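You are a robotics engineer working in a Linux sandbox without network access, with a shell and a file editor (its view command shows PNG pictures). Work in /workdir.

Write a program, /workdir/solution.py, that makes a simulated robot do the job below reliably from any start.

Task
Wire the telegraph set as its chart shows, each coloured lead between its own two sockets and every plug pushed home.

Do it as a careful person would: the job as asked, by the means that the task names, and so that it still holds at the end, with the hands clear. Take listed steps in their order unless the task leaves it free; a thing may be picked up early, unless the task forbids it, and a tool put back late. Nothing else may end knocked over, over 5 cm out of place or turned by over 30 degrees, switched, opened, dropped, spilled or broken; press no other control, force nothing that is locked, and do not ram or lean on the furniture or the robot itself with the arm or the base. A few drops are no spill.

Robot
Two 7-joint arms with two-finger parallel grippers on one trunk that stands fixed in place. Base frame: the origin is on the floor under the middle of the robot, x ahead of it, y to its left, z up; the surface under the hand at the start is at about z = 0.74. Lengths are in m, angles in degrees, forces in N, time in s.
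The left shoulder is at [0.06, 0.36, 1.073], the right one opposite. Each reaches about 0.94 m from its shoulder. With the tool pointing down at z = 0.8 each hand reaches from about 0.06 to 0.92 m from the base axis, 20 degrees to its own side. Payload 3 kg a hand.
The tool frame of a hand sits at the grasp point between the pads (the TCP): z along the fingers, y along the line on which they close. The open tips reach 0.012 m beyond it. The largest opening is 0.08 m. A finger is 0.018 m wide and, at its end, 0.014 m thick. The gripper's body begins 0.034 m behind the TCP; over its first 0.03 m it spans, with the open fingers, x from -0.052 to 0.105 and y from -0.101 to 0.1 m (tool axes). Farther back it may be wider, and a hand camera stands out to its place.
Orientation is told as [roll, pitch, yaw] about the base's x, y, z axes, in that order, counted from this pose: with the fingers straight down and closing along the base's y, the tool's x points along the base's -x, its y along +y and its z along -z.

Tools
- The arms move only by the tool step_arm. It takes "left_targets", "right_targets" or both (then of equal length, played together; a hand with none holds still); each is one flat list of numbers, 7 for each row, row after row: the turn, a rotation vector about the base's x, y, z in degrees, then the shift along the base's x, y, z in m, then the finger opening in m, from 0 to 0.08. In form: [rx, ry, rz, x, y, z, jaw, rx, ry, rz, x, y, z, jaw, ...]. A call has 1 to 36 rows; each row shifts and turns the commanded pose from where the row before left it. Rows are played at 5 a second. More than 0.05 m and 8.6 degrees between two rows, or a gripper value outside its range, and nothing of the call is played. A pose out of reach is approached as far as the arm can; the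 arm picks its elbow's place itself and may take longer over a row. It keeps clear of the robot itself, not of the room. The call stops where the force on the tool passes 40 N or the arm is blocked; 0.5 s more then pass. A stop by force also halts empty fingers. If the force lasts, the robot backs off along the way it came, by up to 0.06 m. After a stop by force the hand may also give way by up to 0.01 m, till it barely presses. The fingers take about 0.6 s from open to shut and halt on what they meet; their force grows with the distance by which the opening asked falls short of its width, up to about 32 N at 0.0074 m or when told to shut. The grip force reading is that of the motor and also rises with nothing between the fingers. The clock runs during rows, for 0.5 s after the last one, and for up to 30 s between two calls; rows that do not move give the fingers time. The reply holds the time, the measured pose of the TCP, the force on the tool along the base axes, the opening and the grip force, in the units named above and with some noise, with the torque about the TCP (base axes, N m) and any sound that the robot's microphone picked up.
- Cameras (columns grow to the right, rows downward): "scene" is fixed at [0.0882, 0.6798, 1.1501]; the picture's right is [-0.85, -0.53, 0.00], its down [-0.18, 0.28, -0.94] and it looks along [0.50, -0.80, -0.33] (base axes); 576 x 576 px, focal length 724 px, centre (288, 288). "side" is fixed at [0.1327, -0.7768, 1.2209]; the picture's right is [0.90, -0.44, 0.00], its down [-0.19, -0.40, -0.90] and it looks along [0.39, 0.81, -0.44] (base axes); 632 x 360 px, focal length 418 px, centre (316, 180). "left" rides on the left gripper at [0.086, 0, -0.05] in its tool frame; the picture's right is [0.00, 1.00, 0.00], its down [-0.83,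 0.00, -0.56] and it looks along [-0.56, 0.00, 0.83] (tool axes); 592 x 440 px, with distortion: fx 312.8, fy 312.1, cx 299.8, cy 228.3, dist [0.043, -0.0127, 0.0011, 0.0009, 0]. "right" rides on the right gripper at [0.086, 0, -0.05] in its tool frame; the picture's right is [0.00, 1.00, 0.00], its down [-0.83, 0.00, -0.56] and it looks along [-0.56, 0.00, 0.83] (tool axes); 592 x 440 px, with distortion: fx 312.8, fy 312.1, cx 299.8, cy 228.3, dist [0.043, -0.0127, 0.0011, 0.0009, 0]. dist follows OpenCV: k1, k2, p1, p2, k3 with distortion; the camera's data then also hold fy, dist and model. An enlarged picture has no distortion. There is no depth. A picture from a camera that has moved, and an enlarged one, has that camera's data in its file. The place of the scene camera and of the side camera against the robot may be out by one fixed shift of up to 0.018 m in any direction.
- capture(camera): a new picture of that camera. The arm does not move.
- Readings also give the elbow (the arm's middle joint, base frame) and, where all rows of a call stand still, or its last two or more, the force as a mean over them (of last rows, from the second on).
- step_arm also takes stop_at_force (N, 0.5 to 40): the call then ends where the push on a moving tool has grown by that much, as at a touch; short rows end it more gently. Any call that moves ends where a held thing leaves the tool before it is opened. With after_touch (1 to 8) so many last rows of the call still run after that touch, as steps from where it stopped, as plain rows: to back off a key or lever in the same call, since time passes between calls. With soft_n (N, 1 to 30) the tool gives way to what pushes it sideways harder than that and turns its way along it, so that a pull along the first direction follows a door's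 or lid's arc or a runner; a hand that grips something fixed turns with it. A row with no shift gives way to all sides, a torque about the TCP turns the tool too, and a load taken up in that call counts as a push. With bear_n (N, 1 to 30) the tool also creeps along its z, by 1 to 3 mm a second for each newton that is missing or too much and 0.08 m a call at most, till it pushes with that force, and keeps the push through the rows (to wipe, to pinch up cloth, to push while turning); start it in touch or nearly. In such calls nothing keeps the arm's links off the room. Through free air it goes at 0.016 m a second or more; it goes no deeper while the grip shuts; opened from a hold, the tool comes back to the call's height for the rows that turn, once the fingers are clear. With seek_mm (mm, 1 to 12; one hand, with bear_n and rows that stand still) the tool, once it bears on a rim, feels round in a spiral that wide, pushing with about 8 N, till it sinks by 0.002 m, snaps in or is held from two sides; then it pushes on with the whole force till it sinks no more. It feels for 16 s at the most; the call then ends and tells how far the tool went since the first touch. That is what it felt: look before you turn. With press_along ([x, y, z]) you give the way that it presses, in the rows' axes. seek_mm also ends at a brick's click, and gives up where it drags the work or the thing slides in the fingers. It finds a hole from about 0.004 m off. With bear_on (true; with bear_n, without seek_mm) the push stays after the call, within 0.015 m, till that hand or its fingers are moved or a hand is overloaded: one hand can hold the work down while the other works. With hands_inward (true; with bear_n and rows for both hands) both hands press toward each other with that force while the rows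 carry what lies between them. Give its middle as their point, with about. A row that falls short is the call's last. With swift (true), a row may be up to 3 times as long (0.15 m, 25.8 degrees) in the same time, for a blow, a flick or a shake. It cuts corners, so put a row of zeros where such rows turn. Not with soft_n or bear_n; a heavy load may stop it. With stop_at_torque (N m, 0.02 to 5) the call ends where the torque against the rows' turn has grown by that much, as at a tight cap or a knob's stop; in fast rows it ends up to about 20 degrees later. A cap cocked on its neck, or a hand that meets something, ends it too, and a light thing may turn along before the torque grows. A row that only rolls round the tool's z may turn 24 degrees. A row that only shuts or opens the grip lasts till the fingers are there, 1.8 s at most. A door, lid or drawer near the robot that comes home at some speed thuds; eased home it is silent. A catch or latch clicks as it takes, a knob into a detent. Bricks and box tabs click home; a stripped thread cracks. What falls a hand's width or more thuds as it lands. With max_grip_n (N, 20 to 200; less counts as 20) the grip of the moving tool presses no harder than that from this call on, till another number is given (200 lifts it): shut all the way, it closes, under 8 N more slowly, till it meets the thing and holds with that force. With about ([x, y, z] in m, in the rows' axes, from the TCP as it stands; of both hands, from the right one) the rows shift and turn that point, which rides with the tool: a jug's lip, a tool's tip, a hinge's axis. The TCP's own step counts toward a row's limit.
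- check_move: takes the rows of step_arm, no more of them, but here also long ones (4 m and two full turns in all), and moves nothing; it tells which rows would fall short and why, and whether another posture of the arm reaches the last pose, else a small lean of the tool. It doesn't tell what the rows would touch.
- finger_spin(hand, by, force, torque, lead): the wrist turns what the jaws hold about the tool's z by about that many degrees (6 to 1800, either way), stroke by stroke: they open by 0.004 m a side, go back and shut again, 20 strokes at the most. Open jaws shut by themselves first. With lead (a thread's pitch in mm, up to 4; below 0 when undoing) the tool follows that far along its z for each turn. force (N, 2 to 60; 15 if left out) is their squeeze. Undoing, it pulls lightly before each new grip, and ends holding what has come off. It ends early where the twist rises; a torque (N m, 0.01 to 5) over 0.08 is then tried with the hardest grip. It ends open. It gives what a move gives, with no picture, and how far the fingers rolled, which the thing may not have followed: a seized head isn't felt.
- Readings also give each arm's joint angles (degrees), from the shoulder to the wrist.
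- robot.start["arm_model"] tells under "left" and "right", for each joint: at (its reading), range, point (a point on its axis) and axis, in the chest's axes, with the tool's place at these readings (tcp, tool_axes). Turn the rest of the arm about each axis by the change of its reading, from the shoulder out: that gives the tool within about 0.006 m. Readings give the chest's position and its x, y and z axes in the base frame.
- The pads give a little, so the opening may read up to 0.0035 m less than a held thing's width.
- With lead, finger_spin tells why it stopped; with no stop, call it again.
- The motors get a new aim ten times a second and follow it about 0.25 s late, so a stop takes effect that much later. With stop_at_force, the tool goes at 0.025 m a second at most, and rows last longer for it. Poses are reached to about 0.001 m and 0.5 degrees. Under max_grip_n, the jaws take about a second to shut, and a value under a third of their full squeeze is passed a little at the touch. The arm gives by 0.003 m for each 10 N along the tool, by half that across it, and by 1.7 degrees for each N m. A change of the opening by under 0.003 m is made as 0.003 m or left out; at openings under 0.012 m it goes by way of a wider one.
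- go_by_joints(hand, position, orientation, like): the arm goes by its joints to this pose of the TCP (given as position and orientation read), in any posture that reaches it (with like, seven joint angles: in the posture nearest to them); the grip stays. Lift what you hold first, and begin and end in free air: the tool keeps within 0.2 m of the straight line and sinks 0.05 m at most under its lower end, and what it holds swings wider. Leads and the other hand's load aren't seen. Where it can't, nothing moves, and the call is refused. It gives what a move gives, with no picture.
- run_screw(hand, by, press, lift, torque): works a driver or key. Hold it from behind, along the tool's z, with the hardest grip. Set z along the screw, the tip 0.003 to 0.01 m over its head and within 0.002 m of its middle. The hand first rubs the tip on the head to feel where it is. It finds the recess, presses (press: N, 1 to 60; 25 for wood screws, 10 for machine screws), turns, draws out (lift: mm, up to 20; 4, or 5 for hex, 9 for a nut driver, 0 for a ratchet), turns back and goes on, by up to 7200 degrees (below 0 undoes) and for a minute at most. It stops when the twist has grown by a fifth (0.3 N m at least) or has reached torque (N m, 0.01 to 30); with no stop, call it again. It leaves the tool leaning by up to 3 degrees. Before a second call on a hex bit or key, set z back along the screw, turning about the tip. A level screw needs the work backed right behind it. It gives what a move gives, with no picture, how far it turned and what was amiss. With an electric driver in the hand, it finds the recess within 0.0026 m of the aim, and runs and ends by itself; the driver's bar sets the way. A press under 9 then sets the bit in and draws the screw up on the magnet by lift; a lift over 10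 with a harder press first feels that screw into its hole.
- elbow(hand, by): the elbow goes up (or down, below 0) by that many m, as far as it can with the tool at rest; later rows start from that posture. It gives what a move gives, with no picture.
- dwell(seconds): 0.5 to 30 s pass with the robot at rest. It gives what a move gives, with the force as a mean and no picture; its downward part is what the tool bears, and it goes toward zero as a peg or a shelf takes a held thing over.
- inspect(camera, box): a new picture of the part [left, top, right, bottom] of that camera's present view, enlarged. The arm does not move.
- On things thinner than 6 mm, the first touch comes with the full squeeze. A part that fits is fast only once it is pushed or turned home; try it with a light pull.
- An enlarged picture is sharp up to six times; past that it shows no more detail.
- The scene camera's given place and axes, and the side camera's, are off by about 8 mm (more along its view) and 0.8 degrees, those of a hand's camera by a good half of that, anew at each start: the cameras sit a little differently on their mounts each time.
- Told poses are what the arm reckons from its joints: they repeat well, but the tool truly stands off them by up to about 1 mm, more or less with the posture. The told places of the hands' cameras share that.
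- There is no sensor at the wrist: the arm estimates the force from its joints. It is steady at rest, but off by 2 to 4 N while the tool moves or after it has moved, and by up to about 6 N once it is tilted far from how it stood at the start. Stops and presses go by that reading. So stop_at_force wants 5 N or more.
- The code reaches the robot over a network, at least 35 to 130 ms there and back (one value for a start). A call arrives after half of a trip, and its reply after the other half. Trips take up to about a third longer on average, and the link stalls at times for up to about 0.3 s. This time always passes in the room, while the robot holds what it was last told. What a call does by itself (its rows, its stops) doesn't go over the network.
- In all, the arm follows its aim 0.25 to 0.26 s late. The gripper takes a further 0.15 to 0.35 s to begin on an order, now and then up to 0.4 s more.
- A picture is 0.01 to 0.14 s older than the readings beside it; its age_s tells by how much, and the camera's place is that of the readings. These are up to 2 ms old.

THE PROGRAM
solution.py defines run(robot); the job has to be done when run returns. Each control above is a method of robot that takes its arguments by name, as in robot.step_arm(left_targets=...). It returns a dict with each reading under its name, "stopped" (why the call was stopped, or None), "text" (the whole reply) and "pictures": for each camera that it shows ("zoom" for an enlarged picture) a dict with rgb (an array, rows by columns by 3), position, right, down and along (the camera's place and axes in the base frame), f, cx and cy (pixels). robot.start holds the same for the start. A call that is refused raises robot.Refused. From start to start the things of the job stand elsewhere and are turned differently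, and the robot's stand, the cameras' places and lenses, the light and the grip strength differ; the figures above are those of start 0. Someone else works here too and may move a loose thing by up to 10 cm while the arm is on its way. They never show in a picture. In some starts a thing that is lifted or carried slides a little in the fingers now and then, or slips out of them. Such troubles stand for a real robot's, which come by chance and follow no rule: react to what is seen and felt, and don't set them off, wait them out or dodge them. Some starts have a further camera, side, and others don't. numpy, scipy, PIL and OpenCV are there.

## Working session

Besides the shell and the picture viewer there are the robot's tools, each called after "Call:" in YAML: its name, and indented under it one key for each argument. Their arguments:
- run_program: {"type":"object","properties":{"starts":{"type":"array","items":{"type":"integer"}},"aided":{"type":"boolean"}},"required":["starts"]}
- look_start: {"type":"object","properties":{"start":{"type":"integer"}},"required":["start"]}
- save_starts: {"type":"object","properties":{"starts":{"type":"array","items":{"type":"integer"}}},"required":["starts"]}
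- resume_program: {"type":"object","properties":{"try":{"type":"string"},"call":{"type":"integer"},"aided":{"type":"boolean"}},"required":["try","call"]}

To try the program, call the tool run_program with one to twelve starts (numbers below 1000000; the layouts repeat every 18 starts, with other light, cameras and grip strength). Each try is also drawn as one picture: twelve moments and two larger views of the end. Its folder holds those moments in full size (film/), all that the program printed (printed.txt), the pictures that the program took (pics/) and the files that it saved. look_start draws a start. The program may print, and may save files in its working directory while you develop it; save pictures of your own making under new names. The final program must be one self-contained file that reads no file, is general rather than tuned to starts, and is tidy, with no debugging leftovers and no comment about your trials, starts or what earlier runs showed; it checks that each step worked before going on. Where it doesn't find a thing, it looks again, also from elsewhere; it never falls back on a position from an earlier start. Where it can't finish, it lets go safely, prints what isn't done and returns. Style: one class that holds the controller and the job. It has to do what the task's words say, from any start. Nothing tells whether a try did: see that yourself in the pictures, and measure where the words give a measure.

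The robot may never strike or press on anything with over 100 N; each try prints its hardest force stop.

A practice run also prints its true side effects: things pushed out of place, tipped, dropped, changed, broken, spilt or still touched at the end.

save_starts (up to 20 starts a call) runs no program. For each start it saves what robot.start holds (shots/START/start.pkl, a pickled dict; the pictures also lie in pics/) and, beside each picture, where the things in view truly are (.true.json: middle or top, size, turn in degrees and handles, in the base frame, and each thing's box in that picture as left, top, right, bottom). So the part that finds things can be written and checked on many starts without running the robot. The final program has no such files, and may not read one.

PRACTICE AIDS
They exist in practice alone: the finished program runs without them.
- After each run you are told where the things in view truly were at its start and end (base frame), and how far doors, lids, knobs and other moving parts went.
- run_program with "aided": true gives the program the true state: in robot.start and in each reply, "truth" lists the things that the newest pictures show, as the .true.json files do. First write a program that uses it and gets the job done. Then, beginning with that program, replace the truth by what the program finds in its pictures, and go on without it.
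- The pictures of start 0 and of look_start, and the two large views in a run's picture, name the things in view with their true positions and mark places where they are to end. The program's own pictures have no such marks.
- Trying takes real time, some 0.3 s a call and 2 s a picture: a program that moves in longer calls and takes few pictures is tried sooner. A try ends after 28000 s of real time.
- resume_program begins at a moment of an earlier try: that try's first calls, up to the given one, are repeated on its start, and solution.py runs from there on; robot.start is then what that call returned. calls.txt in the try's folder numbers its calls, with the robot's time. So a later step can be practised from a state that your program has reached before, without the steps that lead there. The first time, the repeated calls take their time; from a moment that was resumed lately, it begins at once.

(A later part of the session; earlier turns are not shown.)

```bash
cd /workdir && sed -n 480,940p src/c_class.py
```

```text
        self.release(hand)
        raise RuntimeError(f"the grip on the {COLOURS[colour]} lead failed")

    def pick_plug(self, colour, grip):
        """Looks at the plug once more from just above it, and takes it."""
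        hand, planned = grip.hand, grip.pose
        self.move({hand: [self.at_height(planned, SAFE_HEIGHT)]})
        view = self.look_closely(hand, planned.place, 0.075)
        close = self.map_table([view], planned.place - [0.07, 0.07, 0], (0.14, 0.14))
        plug = fit_plug(close, colour, planned.place + GRIP_BEHIND * heading(planned.yaw))
        slant = wrap(planned.yaw - plug.yaw)
        pose = planned._replace(place=plug.place - GRIP_BEHIND * heading(plug.yaw),
                                yaw=planned.yaw - slant + np.clip(slant, -18, 18))
        clutter = self.clutter(close, colour, pose)
        if plug.match < 0.6 or abs(slant) > 30 or not np.isfinite(clutter):
            self.failed_grips.append(planned.place)
            raise RuntimeError(f"the {COLOURS[colour]} plug does not lie as it seemed to")
        self.close_on(hand, colour, pose, PLUG_WIDTHS, CABLE_TOP if clutter else 0.0)

    def pick_cable(self, colour, grip):
        self.move({grip.hand: [self.at_height(grip.pose, SAFE_HEIGHT)]})
        self.close_on(grip.hand, colour, grip.pose, CABLE_WIDTHS)

    def carrying(self):
        """The hands that hold a lead off the table."""
        return [hand for hand in self.holding if self.height(hand) > 0.028]

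    def release(self, hand):
        self.set_fingers(hand, OPENING)
        self.holding.pop(hand, None)
        self.rise([hand])

    def lay_down(self, hand, pose):
        self.touch_down(hand, pose)
        self.release(hand)

    def put_back(self):
        """Lays down what the hands hold where they took it."""
        lifted = self.carrying()
        if lifted:
            self.move({hand: [self.at_height(self.picked_at[hand], height)
                              for height in (np.clip(self.height(hand), 0.06, SAFE_HEIGHT), 0.06)] for hand in lifted},
                      step=0.025)
        for hand in lifted:
            self.touch_down(hand, self.picked_at[hand])
        for hand in list(self.holding):
            self.release(hand)

    def draw(self, paths):
        """Moves a held lead, and puts it back if it catches.  One that has caught before is pulled a little harder."""
        colour = self.holding[next(iter(paths))]
        if not self.move(paths, guard=min(11 + 3 * self.catches[colour], 22)):
            self.catches[colour] += 1
            self.failed_grips += [self.picked_at[hand].place for hand in paths]
            self.put_back()
            raise RuntimeError(f"the {COLOURS[colour]} lead is caught")

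    def laying_course(self, start, foot, way, length):
        """Poses that lift a lead till it hangs over foot, turn it about itself, and lay it out from there."""
        def over(distance, height, yaw):
            place = foot + max(distance, OVERHANG) * heading(yaw)
            return self.at_height(Pose(place, yaw, start.tilt), max(height, 0.04))

        return ([self.at_height(start, max(start.place[2] - self.table_z, 0.15))]
                + [over(0.0, LEAD + 0.04, yaw) for yaw in np.linspace(np.clip(start.yaw, -90, 90), way, 5)]
                + [over(distance, height, way) for distance, height in LAYING_ARC * length])

    def lay_out(self, hand, length=LEAD):
        """Lifts a loose lead, so long behind the hand, clear of the others and lays it on top, its plugs free."""
        colour, side, start = self.holding[hand], SIDE[hand], self.pose(hand)
        clearance = self.clearance(colour)
        options = []
        for ahead, left, slant in product(np.arange(0.04, 0.22, 0.015), np.arange(0.1, 0.4, 0.015), range(-18, 19, 6)):
            foot, way = np.array([self.edge + ahead, side * left, self.table_z]), slant - 90.0 * side
            head = foot + LEAD * heading(way)
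            cost = self.spot_cost(hand, foot, way + 180, clearance) + self.spot_cost(OTHER[hand], head, way, clearance)
            if np.isfinite(cost) and self.within_reach(hand, Pose(head, way, TILT)):
                cost += abs(slant) / 200 + abs(foot[1] + head[1]) / 4
                options.append((cost, self.laying_course(start, foot, way, length)))
        self.move({OTHER[hand]: [self.out_of_the_way(OTHER[hand])]})
        course = self.best_course(hand, options)
        self.draw({hand: course[:2]})
        self.move({hand: course[2:6]}, step=0.02)
        self.move({hand: course[6:7]}, guard=12)
        self.move({hand: course[7:]}, step=0.02)
        self.lay_down(hand, course[-1])
        self.uppermost, self.catches[colour], self.failed_grips = colour, 0, []

    def put_plug_down(self, hand):
        """Lays the free plug of a half-wired lead where it can be gripped again, its cable slack but not bunched."""
        colour, start = self.holding[hand], self.pose(hand)
        taker = self.hands_for(self.sockets_for(colour)[0])[0]
        anchor, = self.sockets_with(colour)
        centre = self.at_set(-0.08, SOCKET_Y[anchor], 0)
        self.picked_at[hand] = self.waiting_pose(anchor)
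        clearance = self.clearance(colour)
        options = []
        for radius, way in product((0.22, 0.26, 0.3, 0.33), range(0, 360, 10)):
            pose = Pose(centre + radius * heading(way), wrist_yaw(hand, way), TILT)
            cost = sum(self.spot_cost(one, pose.place, way, clearance) for one in (hand, taker))
            cost += np.linalg.norm(pose.place - start.place) + abs(pose.yaw - start.yaw) / 400
            options.append((cost, [self.at_height(pose, height) for height in (SAFE_HEIGHT - 0.02, 0.06)]))
        self.move({OTHER[hand]: [self.out_of_the_way(OTHER[hand])]})
        course = self.best_course(hand, options)
        self.draw({hand: course})
        self.lay_down(hand, course[-1])

    def peel(self, hand, caught):
        """Draws a held end away from the set, low over the table, which frees a cable that is caught under it."""
        start = self.at_height(self.pose(hand), 0.045)
        aside = np.clip((caught - self.set_pose[:3]) @ heading(self.set_yaw + 90), -0.22, 0.22)
        goal = self.at_height(start._replace(place=self.at_set(-0.27, aside, 0)), 0.09)
        clear = start.place - self.inward * max(0.0, (start.place - self.set_pose[:3]) @ self.inward + 0.12)
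        between = self.at_height(start._replace(place=(2 * clear + goal.place) / 3), 0.06)
        self.move({hand: [start, between, goal]}, guard=24)
        self.move({hand: [shifted(self.pose(hand), 0.02 * self.inward)]}, guard=15)

    def rake(self, colour, end):
        """Draws a cable away from the set with the fingertips, next to a plug that the hand has no room at."""
        depth, aside = (self.set_pose[:3] - end.path) @ self.inward, end.path @ heading(self.set_yaw + 90)
        for index in range(8, min(len(end.path), 50)):
            stretch = slice(max(0, index - 10), index + 10)
            nearest = depth[stretch][np.abs(aside[stretch] - aside[index]) < 0.018].min()
            start = Pose(end.path[index] + self.inward * (depth[index] - nearest + 0.013), self.set_yaw, 15.0)
            if nearest < 0.043 or not np.isfinite(self.clutter(self.table, colour, start)):
                continue
            if self.table.plug_room[cells_of(self.table, spread(start.place, start.yaw, FINGERS))].min() < 0.005:
                continue
            grip = self.best_grip(Grip(-side * start.place[1], hand, start) for hand, side in SIDE.items())
            if grip:
                hand, stroke = grip.hand, np.clip(0.13 - depth[index], 0.04, 0.1)
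                self.opening[hand] = 0.0
                self.move({hand: [self.at_height(start, SAFE_HEIGHT)]})
                if self.touch_down(hand, start, 0.0005):
                    self.move({hand: [shifted(self.pose(hand), -stroke * self.inward)]}, guard=15)
                    self.move({hand: [shifted(self.pose(hand), 0.008 * self.inward + 0.03 * UP)]})
                self.rise([hand])
                return True
        return False

    def relay(self, lead):
        """Takes a loose lead by a plug, or else by its cable, out from among the others and lays it out anew."""
        colour, length = lead.colour, LEAD
        grips = []
        for end in lead.ends:
            if end.plug:
                cost = 0.5 * end.in_loop + (end.under_set[0] / 30 if lead.trapped else 0.0)
                grips += self.plug_grips(colour, end.plug, SIDE, (TILT, 0.0), cost)
        grip = self.best_grip(grips)
        if grip:
            self.pick_plug(colour, grip)
        else:
            grip = self.best_grip(grip for end in lead.ends for grip in self.cable_grips(colour, end.path))
            if not grip:
                if any(self.rake(colour, end) for end in lead.ends):
                    return
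                raise RuntimeError(f"the {COLOURS[colour]} lead cannot be gripped anywhere")
            self.pick_cable(colour, grip)
        end = min(lead.ends, key=lambda end: np.linalg.norm(end.path[0] - grip.pose.place))
        length -= min(np.linalg.norm(end.path[0] - grip.pose.place), LEAD / 2)
        if lead.trapped:
            self.peel(grip.hand, end.path[end.under_set[0]])
        self.lay_out(grip.hand, length)

    # ------------------------------------------------------------------------------ plugging in

    def waiting_pose(self, socket, side=0):
        """A place above the table, in front of a socket or a hand's width to one side of it."""
        pose = Pose(self.at_set(-0.15, SOCKET_Y[socket] + 0.28 * side, 0), self.set_yaw, TILT)
        return self.at_height(pose, SAFE_HEIGHT)

    def lift_by_both_plugs(self):
        """Lifts the lead up and back, past the loops of wired leads, which slip off it and end up beneath it."""
        middle = np.clip(np.mean([self.pose(hand).place[1] for hand in SIDE]), -0.15, 0.15) - self.set_pose[1]
        lifted, turned = {}, {}
        for hand, side in SIDE.items():
            lifted[hand] = [shifted(self.pose(hand), 0.05 * UP - 0.03 * self.inward),
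                            Pose(self.at_set(-0.25, middle + 0.215 * side, 0.22), self.set_yaw + 80.0 * side, TILT)]
            turned[hand] = [Pose(self.at_set(-0.2, middle + 0.15 * side, 0.22), self.set_yaw, TILT)]
        self.draw(lifted)
        self.move(turned, step=0.025)

    def lift_by_one_plug(self, hand, socket):
        pose, goal = self.pose(hand), self.waiting_pose(socket)
        way = (goal.place - pose.place) * [1, 1, 0]
        clear = self.at_height(shifted(pose, way * 0.05 / max(np.linalg.norm(way), 0.05)), SAFE_HEIGHT)
        self.move({OTHER[hand]: [self.out_of_the_way(OTHER[hand])]})
        self.draw({hand: [shifted(pose, 0.02 * UP), clear, goal]})

    def held_plug(self, hand):
        """Front of the held plug's barrel and its pitch, in the hand's frame."""
        if not self.grips_within(hand, PLUG_WIDTHS):
            raise RuntimeError("the plug has slipped in the fingers")
        view = self.look_closely(hand, self.pose(hand).place - 0.008 * UP, 0.028)
        view.told_centre, view.told_axes = self.camera[hand]
        view.hand_turn = np.eye(3)
        view = remounted(view, self.mount[hand])
        front, pitch, match = fit_held_plug(view, self.table_chroma[hand], self.holding[hand])
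        if match < 0.7 or not -24 < pitch < -2 or not 0.011 < front[0] < 0.028:
            raise RuntimeError("the plug sits badly in the fingers")
        return front, pitch

    def aim_at(self, hand, socket):
        """Brings the plug before its socket and gives the socket's place as this hand's camera sees it."""
        other = OTHER[hand]
        aside = self.waiting_pose(socket, SIDE[other]) if other in self.holding else self.out_of_the_way(other)
        to_partner = SOCKET_Y[socket ^ 1] - SOCKET_Y[socket]
        first, second = (Pose(self.at_set(-0.07, SOCKET_Y[socket] + to_partner * share, 0.07), self.set_yaw, TILT)
                         for share in (0.5, -0.5))
        approach = {hand: [self.waiting_pose(socket), first], other: [aside, aside]}
        home = Pose(self.at_set(-0.01, SOCKET_Y[socket], 0.01), self.set_yaw, TILT)
        if not self.can_move({hand: [*approach[hand], home], other: [aside] * 3}):
            raise RuntimeError(f"the {hand} hand does not reach {SOCKET_NAMES[socket]}")
        for paths in (approach, {hand: [second]}):
            self.move(paths, step=0.025)
            set_pose, (rings,) = self.fit_set([self.look(hand)], 0.007, [0.002, 0.003, 0.002, 0.3, 0.1])
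            if socket in rings:
                return socket_places(set_pose)[socket]
        raise RuntimeError(f"{SOCKET_NAMES[socket]} is not to be seen")

    def push_home(self, hand, place, front):
        """Pushes the held plug into the socket at place, feeling for the hole if need be; tells if it is home."""
        idle = np.array(self.readings[hand + "_ft_force"])

        def gap():
            return (place - self.pose(hand).place - self.turn(hand).apply(front)) @ self.inward

        def push():
            return (idle - self.readings[hand + "_ft_force"]) @ self.inward

        if gap() > PIN - 0.003:
            self.move({hand: [shifted(self.pose(hand), (gap() - PIN + 0.006) * self.inward)]}, step=0.001, guard=9)
        if gap() > PIN - 0.0028:
            self.nudge(hand, bear_n=8, seek_mm=5, press_along=self.inward.tolist())
        for _ in range(16):
            if "snap" in self.readings["text"] or gap() < -0.003 or push() > (30 if gap() < 0.009 else 16):
                break
            self.nudge(hand, 0.0015 * self.inward)
        home = "snap" in self.readings["text"] or gap() < 0.0005
        if home:
            self.nudge(hand, 0.001 * self.inward)
        self.nudge(hand, -ARM_GIVE * max(push() - 3, 0.0) * self.inward)
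        return home and self.grips_within(hand, PLUG_WIDTHS)

    def insert(self, hand, socket):
        for _ in range(3):
            place = self.aim_at(hand, socket)
            front, pitch = self.held_plug(hand)
            level = Pose(place, self.set_yaw, np.clip(-pitch, 10.0, 18.0))
            tip = front + PIN * np.array([np.cos(np.radians(pitch)), 0, np.sin(np.radians(pitch))])
            ready = shifted(level, -turn_of(level).apply(tip) - 0.004 * self.inward)
            approach = [shifted(ready, 0.05 * UP - 0.021 * self.inward), shifted(ready, -0.014 * self.inward), ready]
            there = self.move({hand: approach}, guard=10) and self.move({hand: [ready]}, guard=10)
            home = there and self.push_home(hand, place, front)
            back = shifted(self.pose(hand), -0.03 * self.inward)
            stuck = not home and not self.move({hand: [back]}, step=0.002, guard=13) and there
            if home or stuck:
                self.plugged.add(socket)
                return self.release(hand)
            self.rise([hand])
        raise RuntimeError(f"the plug does not go into {SOCKET_NAMES[socket]}")

    def wire(self, lead):
        """Lifts a lead by its loose plugs and pushes them home, first the one that is the easier to reach."""
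        sockets = self.sockets_for(lead.colour)
        for end in lead.ends:
            self.pick_plug(lead.colour, end.grip)
        jobs = [(end.grip.hand, socket) for end, socket in zip(lead.ends, sockets)]
        if lead.half_wired:
            self.lift_by_one_plug(*jobs[0])
        else:
            self.lift_by_both_plugs()
        self.uppermost, self.failed_grips = lead.colour, []
        for hand, socket in sorted(jobs, key=lambda job: -SIDE[job[0]] * self.at_set(0, SOCKET_Y[job[1]], 0)[1]):
            self.insert(hand, socket)

    def take_plugged(self, socket, gap=0.0):
        """Grips a plug that stands in its socket, so far from home; gives the hand."""
        hand = self.hands_for(socket)[0]
        pose = Pose(self.at_set(-gap - BARREL / 2 - GRIP_BEHIND, SOCKET_Y[socket], 0.007), self.set_yaw, TILT)
        above = shifted(pose, 0.05 * turn_of(pose).apply(UP) - 0.01 * self.inward)
        self.opening[hand] = OPENING
        self.move({hand: [self.at_height(above, SAFE_HEIGHT)], OTHER[hand]: [self.out_of_the_way(OTHER[hand])]})
        if self.move({hand: [above, pose]}, guard=10) and self.move({hand: [pose]}, guard=10):
            self.set_fingers(hand, 0.0)
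            if self.grips_within(hand, PLUG_WIDTHS):
                return hand
        self.release(hand)
        raise RuntimeError(f"the plug in {SOCKET_NAMES[socket]} cannot be gripped")

    def unplug(self, lead):
        """Starts a half-wired lead afresh: draws its plug out again and lays the lead out."""
        socket, = self.sockets_with(lead.colour)
        hand = self.take_plugged(socket)
        if not self.move({hand: [shifted(self.pose(hand), -0.03 * self.inward)]}, step=0.003, guard=28):
            self.release(hand)
            raise RuntimeError(f"the plug does not come out of {SOCKET_NAMES[socket]}")
        self.plugged.remove(socket)
        self.holding[hand], self.picked_at[hand] = lead.colour, self.waiting_pose(socket)
        self.move({hand: [shifted(self.pose(hand), 0.05 * UP - 0.02 * self.inward)]}, guard=15)
        self.lay_out(hand)

    def push_again(self, socket, gap):
        self.pushed_again[socket] += 1
        hand = self.take_plugged(socket, gap)
        place = self.at_set(0, SOCKET_Y[socket], 0)
        self.push_home(hand, place, self.turn(hand).inv().apply(place - gap * self.inward - self.pose(hand).place))
        self.release(hand)

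    def plug_gaps(self):
        """Looks down on the sockets; gives for each plug that shows how far it stands from its place."""
        targets = {hand: self.at_set(-0.015, 0.14 * side, 0) for hand, side in SIDE.items()}
        self.move({hand: [self.aimed(hand, target, 0.27, self.set_yaw, 80.0)] for hand, target in targets.items()})
        gaps = {}
        for (hand, target), sockets in zip(targets.items(), (range(4), range(4, 8))):
            close = self.map_table([self.look_closely(hand, target, 0.15)], target - [0.12, 0.16, 0], (0.24, 0.32))
            for socket in sockets:
                home = self.at_set(-BARREL / 2, SOCKET_Y[socket], 0)
                plug = fit_plug(close, self.wanted[socket], home - 0.003 * self.inward)
                if plug.match > 0.6 and abs(wrap(plug.yaw - self.set_yaw)) < 15:
                    gaps[socket] = (home - plug.place) @ self.inward
        return gaps

    def check_plugs(self):
        """Gives the plugs that stand out of the row, each with its gap, and notes the sockets that are empty."""
        gaps = self.plug_gaps()
        if len(gaps) < 5:
            self.set_pose = self.search_for_set()
            gaps = self.plug_gaps()
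        if len(gaps) < 5:
            raise RuntimeError("too few plugs show to check them")
        slope, offset, *_ = theilslopes(list(gaps.values()), SOCKET_Y[list(gaps)], method="joint")
        self.set_pose = self.set_pose + [*(-offset * self.inward), np.degrees(slope), 0.0]
        if len(gaps) < 8:
            for view in self.view_set():
                self.plugged -= set(find_rings(view, self.set_pose, set(range(8)) - set(gaps), 0.007))
        gaps = {socket: gap - offset - slope * SOCKET_Y[socket] for socket, gap in gaps.items()}
        return {socket: gap for socket, gap in gaps.items() if gap > 0.0016}

    # ------------------------------------------------------------------------------ the job

    def exposure(self, lead, other):
        """How many of a lead's loose plugs the other lead would be likely to cover once it is wired."""
        ys = SOCKET_Y[np.equal(self.wanted, other.colour)]
        depth, half_width = (CABLE - np.ptp(ys)) / 2 + 0.06, np.ptp(ys) / 2 + 0.015
        arc = np.linspace(0, np.pi, 30)
        loop = np.column_stack([-depth * np.sin(arc) ** 0.5, ys.mean() + half_width * np.cos(arc), 0 * arc])
        gaps = [np.linalg.norm((set_points(self.set_pose, loop) - end.path[0])[:, :2], axis=1) for end in lead.ends]
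        return np.exp(-(np.min(gaps, axis=1) / 0.05) ** 2).sum()

    def is_ready(self, lead):
        """Whether a lead can be lifted by its plugs as it lies, without getting entangled."""
        grips = [end.grip for end in lead.ends]
        if not all(grips) or lead.trapped or self.catches[lead.colour]:
            return False
        if lead.half_wired:
            return True
        free = lead.colour == self.uppermost or not (lead.covered or any(end.in_loop for end in lead.ends))
        return free and np.linalg.norm(grips[0].pose.place - grips[1].pose.place) > 0.36

    def urgency(self, lead, leads):
        """Sort key of the leads: half-wired and uppermost ones first, then those with the least in their way."""
        covered = 0 if lead.colour == self.uppermost else len(lead.covered)
        trouble = sum(end.grip.cost if end.grip else 1.5 for end in lead.ends) + 2 * (not self.is_ready(lead))
        harm = sum(self.exposure(other, lead) - self.exposure(lead, other) for other in leads if other is not lead)
        tired = 3 * max(0, self.rearranged[lead.colour] - 3)
        return 10 * covered - 15 * lead.half_wired + trouble + harm + tired

    def find_leads(self):
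        """Surveys the table, from other places too if a plug does not show; gives the leads in their order."""
        surveys = []
        for shift in ((0, 0, 0), (0.08, 0, 0.04), (-0.06, 0, 0.08)):
            leads = self.survey(shift)
            missing = len(self.free_sockets()) - sum(end.plug is not None for lead in leads for end in lead.ends)
            surveys.append((missing, self.table, leads))
            if not missing:
                break
        _, self.table, leads = min(surveys, key=lambda survey: survey[0])
        if not leads:
            raise RuntimeError("the remaining leads are not to be seen")
        return sorted(leads, key=lambda lead: self.urgency(lead, leads))

    def next_lead(self):
        """Takes one step on one lead.  While no plug is in the way, leads that lie too near the set come first."""
        leads = self.find_leads()
        for lead in leads:
            if not self.plugged and self.rearranged[lead.colour] < 3:
                if lead.trapped:
                    self.rearranged[lead.colour] += 1
                    return self.relay(lead)
                if any(end.cramped and self.rake(lead.colour, end) for end in lead.ends):
                    self.rearranged[lead.colour] += 1
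                    return None
        lead = leads[0]
        if self.is_ready(lead):
            return self.wire(lead)
        self.rearranged[lead.colour] += 1
        return self.unplug(lead) if lead.half_wired else self.relay(lead)

    def step(self):
        """Does the next thing that needs doing; tells whether the job is done."""
        if self.edge is None:
            self.calibrate()
        if not self.wanted:
            self.find_chart()
        if self.free_sockets():
            self.check_set()
            self.next_lead()
            return False
        proud = self.check_plugs()
        for socket, gap in proud.items():
            self.push_again(socket, gap)
        return not proud and not self.free_sockets()

    def stow(self):
        """After a setback, lays down what the hands hold so that it can be taken again."""
        for hand in list(self.holding):
            if self.readings[hand + "_opening"] < CABLE_WIDTHS[0]:
                self.release(hand)
        if self.carrying():
            self.rise(self.carrying())
            if len(self.holding) == 1:
                (hand, colour), = self.holding.items()
                (self.put_plug_down if self.sockets_with(colour) else self.lay_out)(hand)

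    def let_go(self):
        """Lowers whatever the hands still hold right where they are, opens them and lifts them clear."""
        for hand in self.carrying():
            self.move({hand: [self.at_height(self.pose(hand), 0.02)]}, guard=8)
        self.holding = {}
        for hand in SIDE:
            if abs(self.readings[hand + "_opening"] - OPENING) > 0.004:
                self.set_fingers(hand, OPENING)
        self.opening = dict.fromkeys(SIDE, OPENING)
        self.rise(SIDE)

    def attempt(self, action):
        try:
            return action()
        except (RuntimeError, self.robot.Refused) as trouble:
            print(f"setback: {trouble}")
            return None

    def run(self):
        for _ in range(MOST_STEPS):
            done = self.attempt(self.step)
            for tidying in (self.stow, self.put_back, self.let_go):
                self.attempt(tidying)
            if done:
                break
        self.attempt(self.park)
        if done:
            print("all four leads are wired as the chart shows, and every plug is home")
        elif self.free_sockets():
            print("not done; sockets without a plug:", [SOCKET_NAMES[socket] for socket in self.free_sockets()])
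        else:
            print("not done; not every plug was seen to be home")


def run(robot):
    Wiring(robot).run()
```

```bash
cd /workdir && cat src/z_dev.py && cat tools/build.py && cat tools/tr.sh && cat tools/r2.py && cat tmp/x1.py tmp/x2.py; ls
```

```text
# ================================================================================== development hooks
import pickle, time, traceback, functools, sys
np.set_printoptions(precision=4, suppress=True, linewidth=200)
MODE = "@MODE@"
TRACE = []
def note(*a):
    TRACE.append(" ".join(str(x) for x in a))
class Recorder:
    def __init__(self, robot):
        self._r = robot; self.Refused = robot.Refused; self.start = robot.start; self.log = [("start", {}, self.pack(robot.start))]; self.t = 0
    @staticmethod
    def pack(reply):
        out = dict(reply)
        if reply.get("pictures"):
            out["pictures"] = {k: {**p, "rgb": cv2.imencode(".png", np.ascontiguousarray(p["rgb"]))[1]} for k, p in reply["pictures"].items()}
        return out
    def __getattr__(self, name):
        def call(**k):
            reply = getattr(self._r, name)(**k)
            self.log.append((name, k, self.pack(reply))); self.t = reply.get("time", self.t)
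            if name == "step_arm":
                hs = [h for h in SIDE if h + "_targets" in k]; opt = {a: b for a, b in k.items() if not a.endswith("targets") and a != "press_along"}
                extra = [l for l in reply["text"].split("\n") if not l.startswith(("time", "left_", "right_", "chest", "left joints", "right joints", "truth", "stopped"))]
                note(f"      #{len(self.log)-1} t{self.t}", opt or "", *[f"{h[0]} {reply[h+'_position']} {reply[h+'_orientation']} F{reply[h+'_ft_force']} o{reply[h+'_opening']}" for h in hs], reply["stopped"] or "", *extra)
            elif name == "check_move":
                if "short" in reply["text"]: note("      check:", reply["text"][:130])
            else: note(f"      #{len(self.log)-1} {name} {k}")
            return reply
        return call
def brief(x):
    if isinstance(x, SimpleNamespace):
        if hasattr(x, "ends"): return f"<{COLOURS[x.colour]} cov{x.covered or ''} {'TRAPPED' if x.trapped else ''} " + " ".join(brief(e) for e in x.ends) + ">"
        if hasattr(x, "plug"): return f"[{x.path[0,:2].round(3)} " + (f"{x.plug.yaw:.0f} m{x.plug.match:.2f}" if x.plug else "noplug") + f" L{len(x.path)*5} " + (f"{x.grip.hand[0]} {x.grip.cost:.2f}" if x.grip else "NOGRIP") + (" loop" if x.in_loop else "") + "]"
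        return "."
    if isinstance(x, (list, tuple)): return "(" + ", ".join(brief(e) for e in x) + ")"
    if isinstance(x, dict): return "{" + " ".join(f"{k}:{brief(v)}" for k, v in x.items()) + "}"
    if isinstance(x, float): return f"{x:.4g}"
    return str(x)
def traced(f, name):
    @functools.wraps(f)
    def g(*a, **k):
        if name not in QUIET: note(">", name, brief(a[1:] if isinstance(a[0], Wiring) else a))
        t = time.process_time()
        try: r = f(*a, **k)
        except Exception as e:
            note("!", name, repr(e)); raise
        if name == "best_course": note("< course", brief(r[1]), brief(r[-1]), "cost", sorted(round(float(o[0]), 2) for o in a[2])[:3], len(a[2]))
        elif r is not None: note("<", name, brief(r), f"{time.process_time()-t:.1f}s")
        if name == "calibrate": note("mount", {h: (m * np.repeat([1e3, 57.3], 3)).round(2) for h, m in a[0].mount.items()}, a[0].table_z, a[0].table_chroma, 'edge', a[0].edge)
        return r
    return g
QUIET = {"fit_set", "search_set", "fit_held_plug", "read_chart", "touch_down", "survey", "held_plug", "aim_at", "push_home", "best_course", "put_back", "plug_gaps"}
for n in "calibrate check_set fit_set survey wire relay lay_out peel unplug rake put_back put_plug_down pick_plug pick_cable insert aim_at push_home touch_down check_plugs plug_gaps push_again lift_by_both_plugs lift_by_one_plug best_course".split():
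    setattr(Wiring, n, traced(getattr(Wiring, n), n))
for n in "search_set read_chart fit_held_plug".split(): globals()[n] = traced(globals()[n], n)
_print = print
SETBACKS = [0]
def print(*a):
    note("PRINT", *a); _print(*a)
    SETBACKS[0] += 1
    if MODE.startswith("max") and SETBACKS[0] >= int(MODE[3:]) and "wired" not in a[0]: raise KeyboardInterrupt("dev stop")
STATE = "@STATE@"
SNAPS = {}
def state_of(job):
    s = {k: v for k, v in vars(job).items() if k not in ("robot", "table", "step", "look", "move", "views", "readings")}
    s["picked_at"] = {}
    s["pictures"] = {h: {**p, "rgb": np.zeros(p["rgb"].shape, np.uint8)} for h, p in job.pictures.items() if h in SIDE}
    return s
def run(robot):
    rec = Recorder(robot)
    if STATE:
        import base64, zlib
        job = Wiring.__new__(Wiring); vars(job).update(pickle.loads(zlib.decompress(base64.b64decode(STATE)))); job.robot = rec
        job.readings = robot.start if "left_position" in robot.start else rec.dwell(seconds=0.5)
    else: job = Wiring(rec)
    step = job.step
    def snap_step():
        SNAPS[len(rec.log) - 1] = pickle.dumps(state_of(job)); note("== step at", len(rec.log) - 1)
        if len(SNAPS) > 17: raise KeyboardInterrupt("dev stop")
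        return step()
    job.step = snap_step
    try:
        if "experiment" in globals(): experiment(job, rec)
        elif MODE == "look":
            job.calibrate(); job.find_chart(); job.check_set(); job.survey()
        else: job.run()
    except KeyboardInterrupt: pass
    except BaseException:
        note(traceback.format_exc()); _print(traceback.format_exc()[-700:])
    finally:
        open("trace.txt", "w").write("\n".join(TRACE) + "\n"); pickle.dump(rec.log, open("log.pkl", "wb")); pickle.dump(SNAPS, open("snaps.pkl", "wb"))
        _print("steps:", " ".join(l.split()[1] for l in TRACE if l.startswith("> ") and l.split()[1] in ("wire", "rake", "relay", "peel", "unplug", "put_plug_down", "push_again", "pick_cable")))
# build.py MODE [run:call [experiment.py]]
import sys, os, pickle, base64, zlib, py_compile
sys.path.insert(0,'/workdir/tools')
mode=sys.argv[1]
src="".join(open(f"/workdir/src/{n}.py").read() for n in ("a_head","b_table","c_class"))
if mode!="final":
    state=""
    if len(sys.argv)>2 and sys.argv[2]!='-':
        run,n=sys.argv[2].split(':'); n=int(n)
        if os.path.exists(f'/workdir/runs/{run}/snaps.pkl'):
            sn=pickle.load(open(f'/workdir/runs/{run}/snaps.pkl','rb')); s=pickle.loads(sn[max(k for k in sn if k<=n)])
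            import r2, types
            j=types.SimpleNamespace(plugged=set(),set_pose=s['set_pose']); r2.state_at(j,run,n); s['set_pose']=j.set_pose; s['plugged']|=j.plugged
        else:
            import r2, numpy as np
            job=r2.prep(run); r2.state_at(job,run,n)
            s={k:v for k,v in vars(job).items() if k not in ("robot","table","look","move","views","readings")}
            s["pictures"]={h:{**p,"rgb":np.zeros(p["rgb"].shape,np.uint8)} for h,p in job.pictures.items() if h in ("left","right")}
        print('state',s['set_pose'],s['plugged'])
        state=base64.b64encode(zlib.compress(pickle.dumps(s))).decode()
    src+=open("/workdir/src/z_dev.py").read().replace("@MODE@",mode).replace("@STATE@",state)
    if len(sys.argv)>3: src+="\n"+open(sys.argv[3]).read()
open("/workdir/solution.py","w").write(src)
py_compile.compile("/workdir/solution.py",doraise=True)
#!/bin/bash
# compact trace: tr.sh RUN [from [to]]
cd /workdir; python3 - "$@" <<'PY'
import sys,re
run=sys.argv[1]; last=0; out=[]; lo=int(sys.argv[2]) if len(sys.argv)>2 else 0; hi=int(sys.argv[3]) if len(sys.argv)>3 else 1e9
for l in open(f'runs/{run}/trace.txt'):
    l=l.rstrip()
    m=re.match(r'      #(\d+)',l)
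    if m: last=int(m.group(1))
    if not lo<=last<=hi: continue
    if m:
        if 'seek_mm' in l: out.append(f'   #{last} SEEK '+re.sub(r'.*went since','went',l)[:80])
        elif 'stopped' in l and "force': 6" not in l: out.append(f'   #{last} STOP '+re.sub(r' +',' ',re.sub(r'stopped in.*: the|; the commanded.*|stop_at_force|force on the tool changed.*','',l[12:]))[:200])
        continue
    if l.startswith(('      check','edge','> check_set','< touch_down','> calibrate','< rake','mount','< search','< read','! ','< fit_set','== step','< aim_at','< push_home True','> lift_by','> pick_plug','> lay_out')): continue
    l=re.sub(r'np.int64','',l); l=re.sub(r' +',' ',l); l=l.replace('[ ','[').replace(' ]',']').replace('cov ','')
    if l.startswith('< survey'): l=re.sub(r' m0\.9\d| L4[789]\d| \d\.\ds$','',l)
    if l.startswith('> ') and '<' in l: l=l[:l.index('[')]
    if l.startswith('> rake'): l=l[:30]
    if l.startswith('< fit_held'):
        if float(l.split(',')[-1].split(')')[0])>1.0: continue
    out.append(f'#{last} '+l[:400])
print('\n'.join(out))
PY
# rectified views of the surveys of a run, by the call number of the survey's end: r2.py run:n:n
import sys,re; sys.path.insert(0,'/workdir/tools')
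from replay import *
def prep(run):
    job=C.Wiring(Replay(run)); keep_views(job)
    job.calibrate(); job.find_chart()
    job.move=lambda *a,**k: True
    return job
def state_at(job,run,n):
    last=0; job.plugged=set(); inset=False
    for l in open(f'/workdir/runs/{run}/trace.txt'):
        m=re.match(r'      #(\d+)',l)
        if m: last=int(m.group(1))
        if last>n: break
        if l.startswith('> insert'): s=int(l.split(',')[1].strip(' )\n')); inset=False
        if l.startswith('< push_home True'): job.plugged.add(s)
        if l.startswith('> check_set'): inset=True
        if l.startswith('< fit_set') and inset: job.set_pose=np.array(l[l.index('[')+1:l.index(']')].split(),float)
def redo(job,run,n):
    state_at(job,run,n)
    log=job.robot.log; i=n
    while not (log[i][0]=='capture' and log[i][1]['camera']=='left'): i-=1
    job.robot.i=i-1
    leads=job.survey()
    a,b=[top_rgb(job,v) for v in job.views[-2:]]
    m=int(620-job.set_pose[1]/2*1000)
    rgb=a.copy(); rgb[:,m:]=b[:,m:]
    return leads,rgb,draw_table(job,leads)
if __name__=='__main__':
    rows=[]; both='-l' in sys.argv
    for a in sys.argv[1:]:
        if a=='-l': continue
        run,*ks=a.split(':')
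        job=prep(run)
        for k in map(int,ks):
            leads,rgb,lab=redo(job,run,k)
            rgb=rgb[110:530,90:-90].copy(); cv2.putText(rgb,f'{run} #{k}',(5,410),0,0.7,(255,255,255),2)
            rows+= [rgb,lab[110:530,90:-90]] if both else [rgb]
    if len(rows)%2: rows.append(0*rows[0])
    cv2.imwrite('/workdir/tmp/o.png',cv2.resize(np.vstack([np.hstack(rows[i:i+2]) for i in range(0,len(rows),2)]),None,fx=0.72,fy=0.72,interpolation=cv2.INTER_AREA))
def experiment(job, rec):
    hand = min(SIDE, key=lambda h: job.pose(h).place[2])
    job.opening = dict.fromkeys(SIDE, 0.0)
    inward = heading(job.set_pose[3])
    p0 = job.pose(hand).place; f0 = np.array(rec.dwell(seconds=0.5)[hand + "_ft_force"])
    for k in range(20):
        d = 0.002 if k < 6 else 0.001
        r = rec.step_arm(**{hand + "_targets": [0, 0, 0, *(d * inward), 0] + [0] * 14})
        F = np.array(r[hand + "_ft_force"]) - f0
        _print(k, round(1000 * (np.array(r[hand + "_position"]) - p0) @ inward, 1), F.round(1), r[hand + "_orientation"], r[hand + "_opening"], "snap" in r["text"], r["stopped"] or "")
    for k in range(6):
        r = rec.step_arm(**{hand + "_targets": [0, 0, 0, *(-0.002 * inward), 0] + [0] * 14})
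        F = np.array(r[hand + "_ft_force"]) - f0
        _print(k, round(1000 * (np.array(r[hand + "_position"]) - p0) @ inward, 1), F.round(1), "snap" in r["text"], r["stopped"] or "")
def show(rec, tag, colour):
    r = rec.capture(camera="scene")
    _print(tag, [(t["name"][:8], t.get("centre") or t.get("middle"), t.get("yaw", t.get("turn"))) for t in r.get("truth", []) if t["name"].startswith(colour + " plug")], job_f(rec))
def job_f(rec):
    r = [x for x in rec.log if x[0] == "step_arm"][-1][2]
    return r["left_ft_force"], r["left_opening"]
def experiment(job, rec):
    leads = job.survey()
    lead = leads[0]; hand = "left"
    job.pick_plug(0, lead.ends[0].grip)
    p = job.pose(hand); z = job.table_z
    P = lambda x, y, h, yaw=90.0, tilt=12.0: Pose(np.array([x, y, z + h]), yaw, tilt)
    job.move({"right": [P(0.36, -0.6, 0.28, 0.0, 0.0)]})
    F = np.array([0.40, 0.27, z]); way = -92.0
    Q = lambda d, h, yaw=way: Pose(F + d * heading(yaw) + h * UP, yaw, 12.0)
    for tag, path in (("up", [job.at_height(p, 0.15), Q(0.055, 0.52, 90.0)]), ("wait", [Q(0.055, 0.521, 90.0)]), ("wait", [Q(0.055, 0.52, 90.0)]),
                      ("turn", [Q(0.055, 0.52, y) for y in (45.0, 0.0, -45.0, way)]), ("wait", [Q(0.055, 0.521)]), ("wait", [Q(0.055, 0.52)]),
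                      ("low", [Q(0.055, 0.465)]), ("arc0", [Q(0.12, 0.445)]), ("arc1", [Q(0.22, 0.395)]),
                      ("arc2", [Q(0.34, 0.295)]), ("arc3", [Q(0.43, 0.15)]), ("drag", [Q(0.47, 0.04)])):
        ok = job.move({hand: path}, step=0.02, guard=12 if tag.startswith(("up", "low")) else None)
        show(rec, tag + str(ok), "red")
    job.lay_down(hand, job.pose(hand))
    _print(brief(job.survey()))
__pycache__
pics
runs
shots
solution.py
src
start0
tmp
tools
```

```bash
cd /workdir && tools/tr.sh 020_start6
```

```text
#30 < survey (<red [[0.528 0.28] 91 NOGRIP] [[0.532 -0.192] -89 r 0.11]>, <yellow cov[(2)] [[0.404 0.26] 67 l 0.98] [[0.371 -0.197] -105 r -0.04]>, <green [[0.446 0.364] 81 l -0.07] [[0.352 -0.092] -114 r 1.35]>, <blue [[0.448 0.294] 94 l 1.03] [[0.472 -0.177] -87 r -0.03]>)
#30 > rake (0, [[0.528 0.28] 91 m0
#55 < survey (<red [[0.486 0.282] 91 l -0.06] [[0.534 -0.185] -89 NOGRIP]>, <yellow cov[(2)] [[0.404 0.26] 67 l 0.97] [[0.371 -0.197] -105 r -0.04]>, <green [[0.446 0.364] 81 l -0.07] [[0.352 -0.094] -114 r 1.35]>, <blue [[0.448 0.294] 94 l 1.03] [[0.472 -0.175] -87 r -0.03]>)
#55 > rake (0, [[0.534 -0.185] -89
#80 < survey (<red [[0.486 0.282] 95 l -0.06] [[0.468 -0.188] -93 NOGRIP]>, <yellow cov[(2)] [[0.404 0.26] 67 l 0.98] [[0.371 -0.197] -105 r -0.04]>, <green [[0.446 0.364] 81 l -0.07] [[0.352 -0.092] -114 r 1.35]>, <blue [[0.448 0.294] 94 l 1.01] [[0.454 -0.177] -94 NOGRIP]>)
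#80 > wire (<green 
#102 > insert (left, 0)
#119 > insert (right, 4)
#149 < survey (<red [[0.484 0.28] 94 NOGRIP loop] [[0.469 -0.187] -93 NOGRIP]>, <yellow [[0.402 0.262] 67 l -0.05] [[0.368 -0.2] -105 r -0.04]>, <blue [[0.448 0.294] 94 NOGRIP] [[0.454 -0.18] -94 NOGRIP]>)
#149 > wire (<yellow 
#167 > insert (left, 3)
#186 > insert (right, 6)
   #193 STOP 261.3 {'': 9} r [0.5637, -0.0635, 0.7804] [0.0, -11.3, -2.3] F[0.1, 0.0, 0.4] o0.0129 
   #194 SEEK went the first touch: [0.0067, -0.001, 0.0005]
#213 < survey (<red [[0.486 0.28] 94 NOGRIP loop] [[0.469 -0.186] -93 NOGRIP]>, <blue [[0.448 0.294] 93 NOGRIP] [[0.454 -0.177] -94 NOGRIP]>)
#213 > relay (<blue 
#213 > pick_cable (3, (1.997, left, ([0.4535 0.0163 0.7461], -91.32, 12)))
#221 < course ([0.407 0.345 1.2591], -90, 11.8) ([0.407 0.1192 0.7791], -90, 11.8) cost [0.15, 0.15, 0.15] 757
#240 < survey (<red [[0.486 0.282] 94 l 0.09 loop] [[0.466 -0.187] -93 r 0.26]>, <blue [[0.42 0.382] 80 L215 l -0.08] [[0.41 0.188] 22 m0.87 L215 r 0.04]>)
#240 > relay (<blue 
#257 < course ([0.4165 0.4392 1.2591], 80, 12) ([0.407 -0.0811 0.7791], -90, 12) cost [0.14, 0.15, 0.15] 754
#276 < survey (<red [[0.486 0.282] 94 l -0.06 loop] [[0.466 -0.188] -93 r 0.26]>, <blue [[0.428 0.32] 38 l -0.06] [[0.408 -0.081] -91 NOGRIP]>)
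#276 > relay (<red 
#297 < course ([0.392 0.12 1.2591], -90, 11.7) ([0.4405 -0.2867 0.7791], -84, 11.7) cost [0.37, 0.38, 0.39] 754
#316 < survey (<red [[0.366 0.172] 109 l 0.27] [[0.43 -0.289] -78 r -0.06]>, <blue cov[(0)] [[0.428 0.32] 38 l -0.06] [[0.408 -0.084] -91 NOGRIP]>)
#316 > wire (<red 
#339 > insert (left, 1)
#357 > insert (right, 2)
   #364 STOP 588.0 {'': 9} r [0.5752, 0.1985, 0.782] [-0.2, -11.3, -2.5] F[-0.9, 0.0, -1.8] o0.0129 
   #365 SEEK went the first touch: [0.0081, -0.0014, 0.0008]
#383 < survey (<blue [[0.429 0.32] 36 L440 NOGRIP loop] [[0.397 -0.046] noplug L440 NOGRIP]>)
#387 < survey (<blue [[0.427 0.32] 36 L115 NOGRIP loop] [[0.341 0.254] noplug L115 NOGRIP]>)
#391 < survey (<blue [[0.429 0.322] 37 L145 NOGRIP loop] [[0.327 0.23] noplug L145 NOGRIP]>)
#391 > relay (<blue 
#391 > pick_cable (3, (0.8012, left, ([0.396 -0.006 0.7461], -124.2, 12)))
#399 < course ([0.377 0.12 1.2591], -90, 12.1) ([0.4221 -0.2539 0.7791], -84, 12.1) cost [0.29, 0.29, 0.33] 528
#418 < survey (<blue [[0.396 0.05] 44 NOGRIP] [[0.428 -0.33] -96 r -0.06]>)
#418 > relay (<blue 
#428 < course ([0.422 -0.17 1.2591], -90, 12.3) ([0.422 0.3492 0.7791], 90, 12.3) cost [0.09, 0.09, 0.09] 667
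#447 < survey (<blue [[0.416 0.35] 79 l -0.07] [[0.42 -0.047] -139 NOGRIP]>)
#447 > relay (<blue 
#457 < course ([0.432 0.4091 1.2591], 79.5, 12.4) ([0.422 -0.1118 0.7791], -90, 12.4) cost [0.09, 0.09, 0.09] 755
#476 < survey (<blue [[0.396 0.286] 48 NOGRIP loop] [[0.422 -0.107] -98 r -0.02]>)
#476 > relay (<blue 
#486 < course ([0.422 -0.17 1.2591], -90, 11.9) ([0.422 0.3529 0.7791], 90, 11.9) cost [0.09, 0.09, 0.1] 666
#505 < survey (<blue [[0.42 0.356] 86 l -0.07] [[0.426 -0.014] -150 NOGRIP loop]>)
#505 > relay (<blue 
#515 < course ([0.4261 0.4098 1.2591], 85.7, 11.9) ([0.422 -0.1108 0.7791], -90, 11.9) cost [0.09, 0.09, 0.1] 754
#534 < survey (<blue [[0.386 0.276] 48 NOGRIP loop] [[0.42 -0.11] -94 r -0.02]>)
#534 > relay (<blue 
#544 < course ([0.422 -0.17 1.2591], -90, 11.8) ([0.422 0.3503 0.7791], 90, 11.8) cost [0.09, 0.1, 0.1] 665
#563 < survey (<blue [[0.414 0.352] 79 l -0.07] [[0.424 -0.03] -145 NOGRIP]>)
#563 > relay (<blue 
#573 < course ([0.4322 0.424 1.2591], 79.3, 11.7) ([0.422 -0.096 0.7791], -90, 11.7) cost [0.09, 0.1, 0.1] 767
#592 < survey (<blue [[0.402 0.3] 50 L430 NOGRIP loop] [[0.418 -0.053] noplug L430 NOGRIP]>)
#596 < survey (<blue [[0.402 0.3] 50 L90 NOGRIP loop] [[0.346 0.238] noplug L90 NOGRIP]>)
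#600 < survey (<blue [[0.402 0.3] 51 L315 NOGRIP loop] [[0.374 0.054] noplug L315 NOGRIP]>)
#600 > relay (<blue 
#600 > pick_cable (3, (0.6502, left, ([0.3545 0.249 0.7461], 45.04, 12)))
#608 < course ([0.4161 0.1987 1.2591], 44.7, 11.8) ([0.419 -0.2402 0.7791], -84, 11.8) cost [0.3, 0.33, 0.33] 505
#627 < survey (<blue [[0.369 0.096] 49 l -0.02] [[0.435 -0.294] -17 r -0.06]>)
#627 > wire (<blue 
#645 > insert (right, 7)
   #652 STOP 1252.2 {'': 9} r [0.564, -0.1193, 0.782] [0.1, -11.6, -2.1] F[-0.6, 1.9, -0.1] o0.0129 
   #653 SEEK went the first touch: [0.0082, -0.0016, 0.0008]
#663 > insert (left, 5)
```

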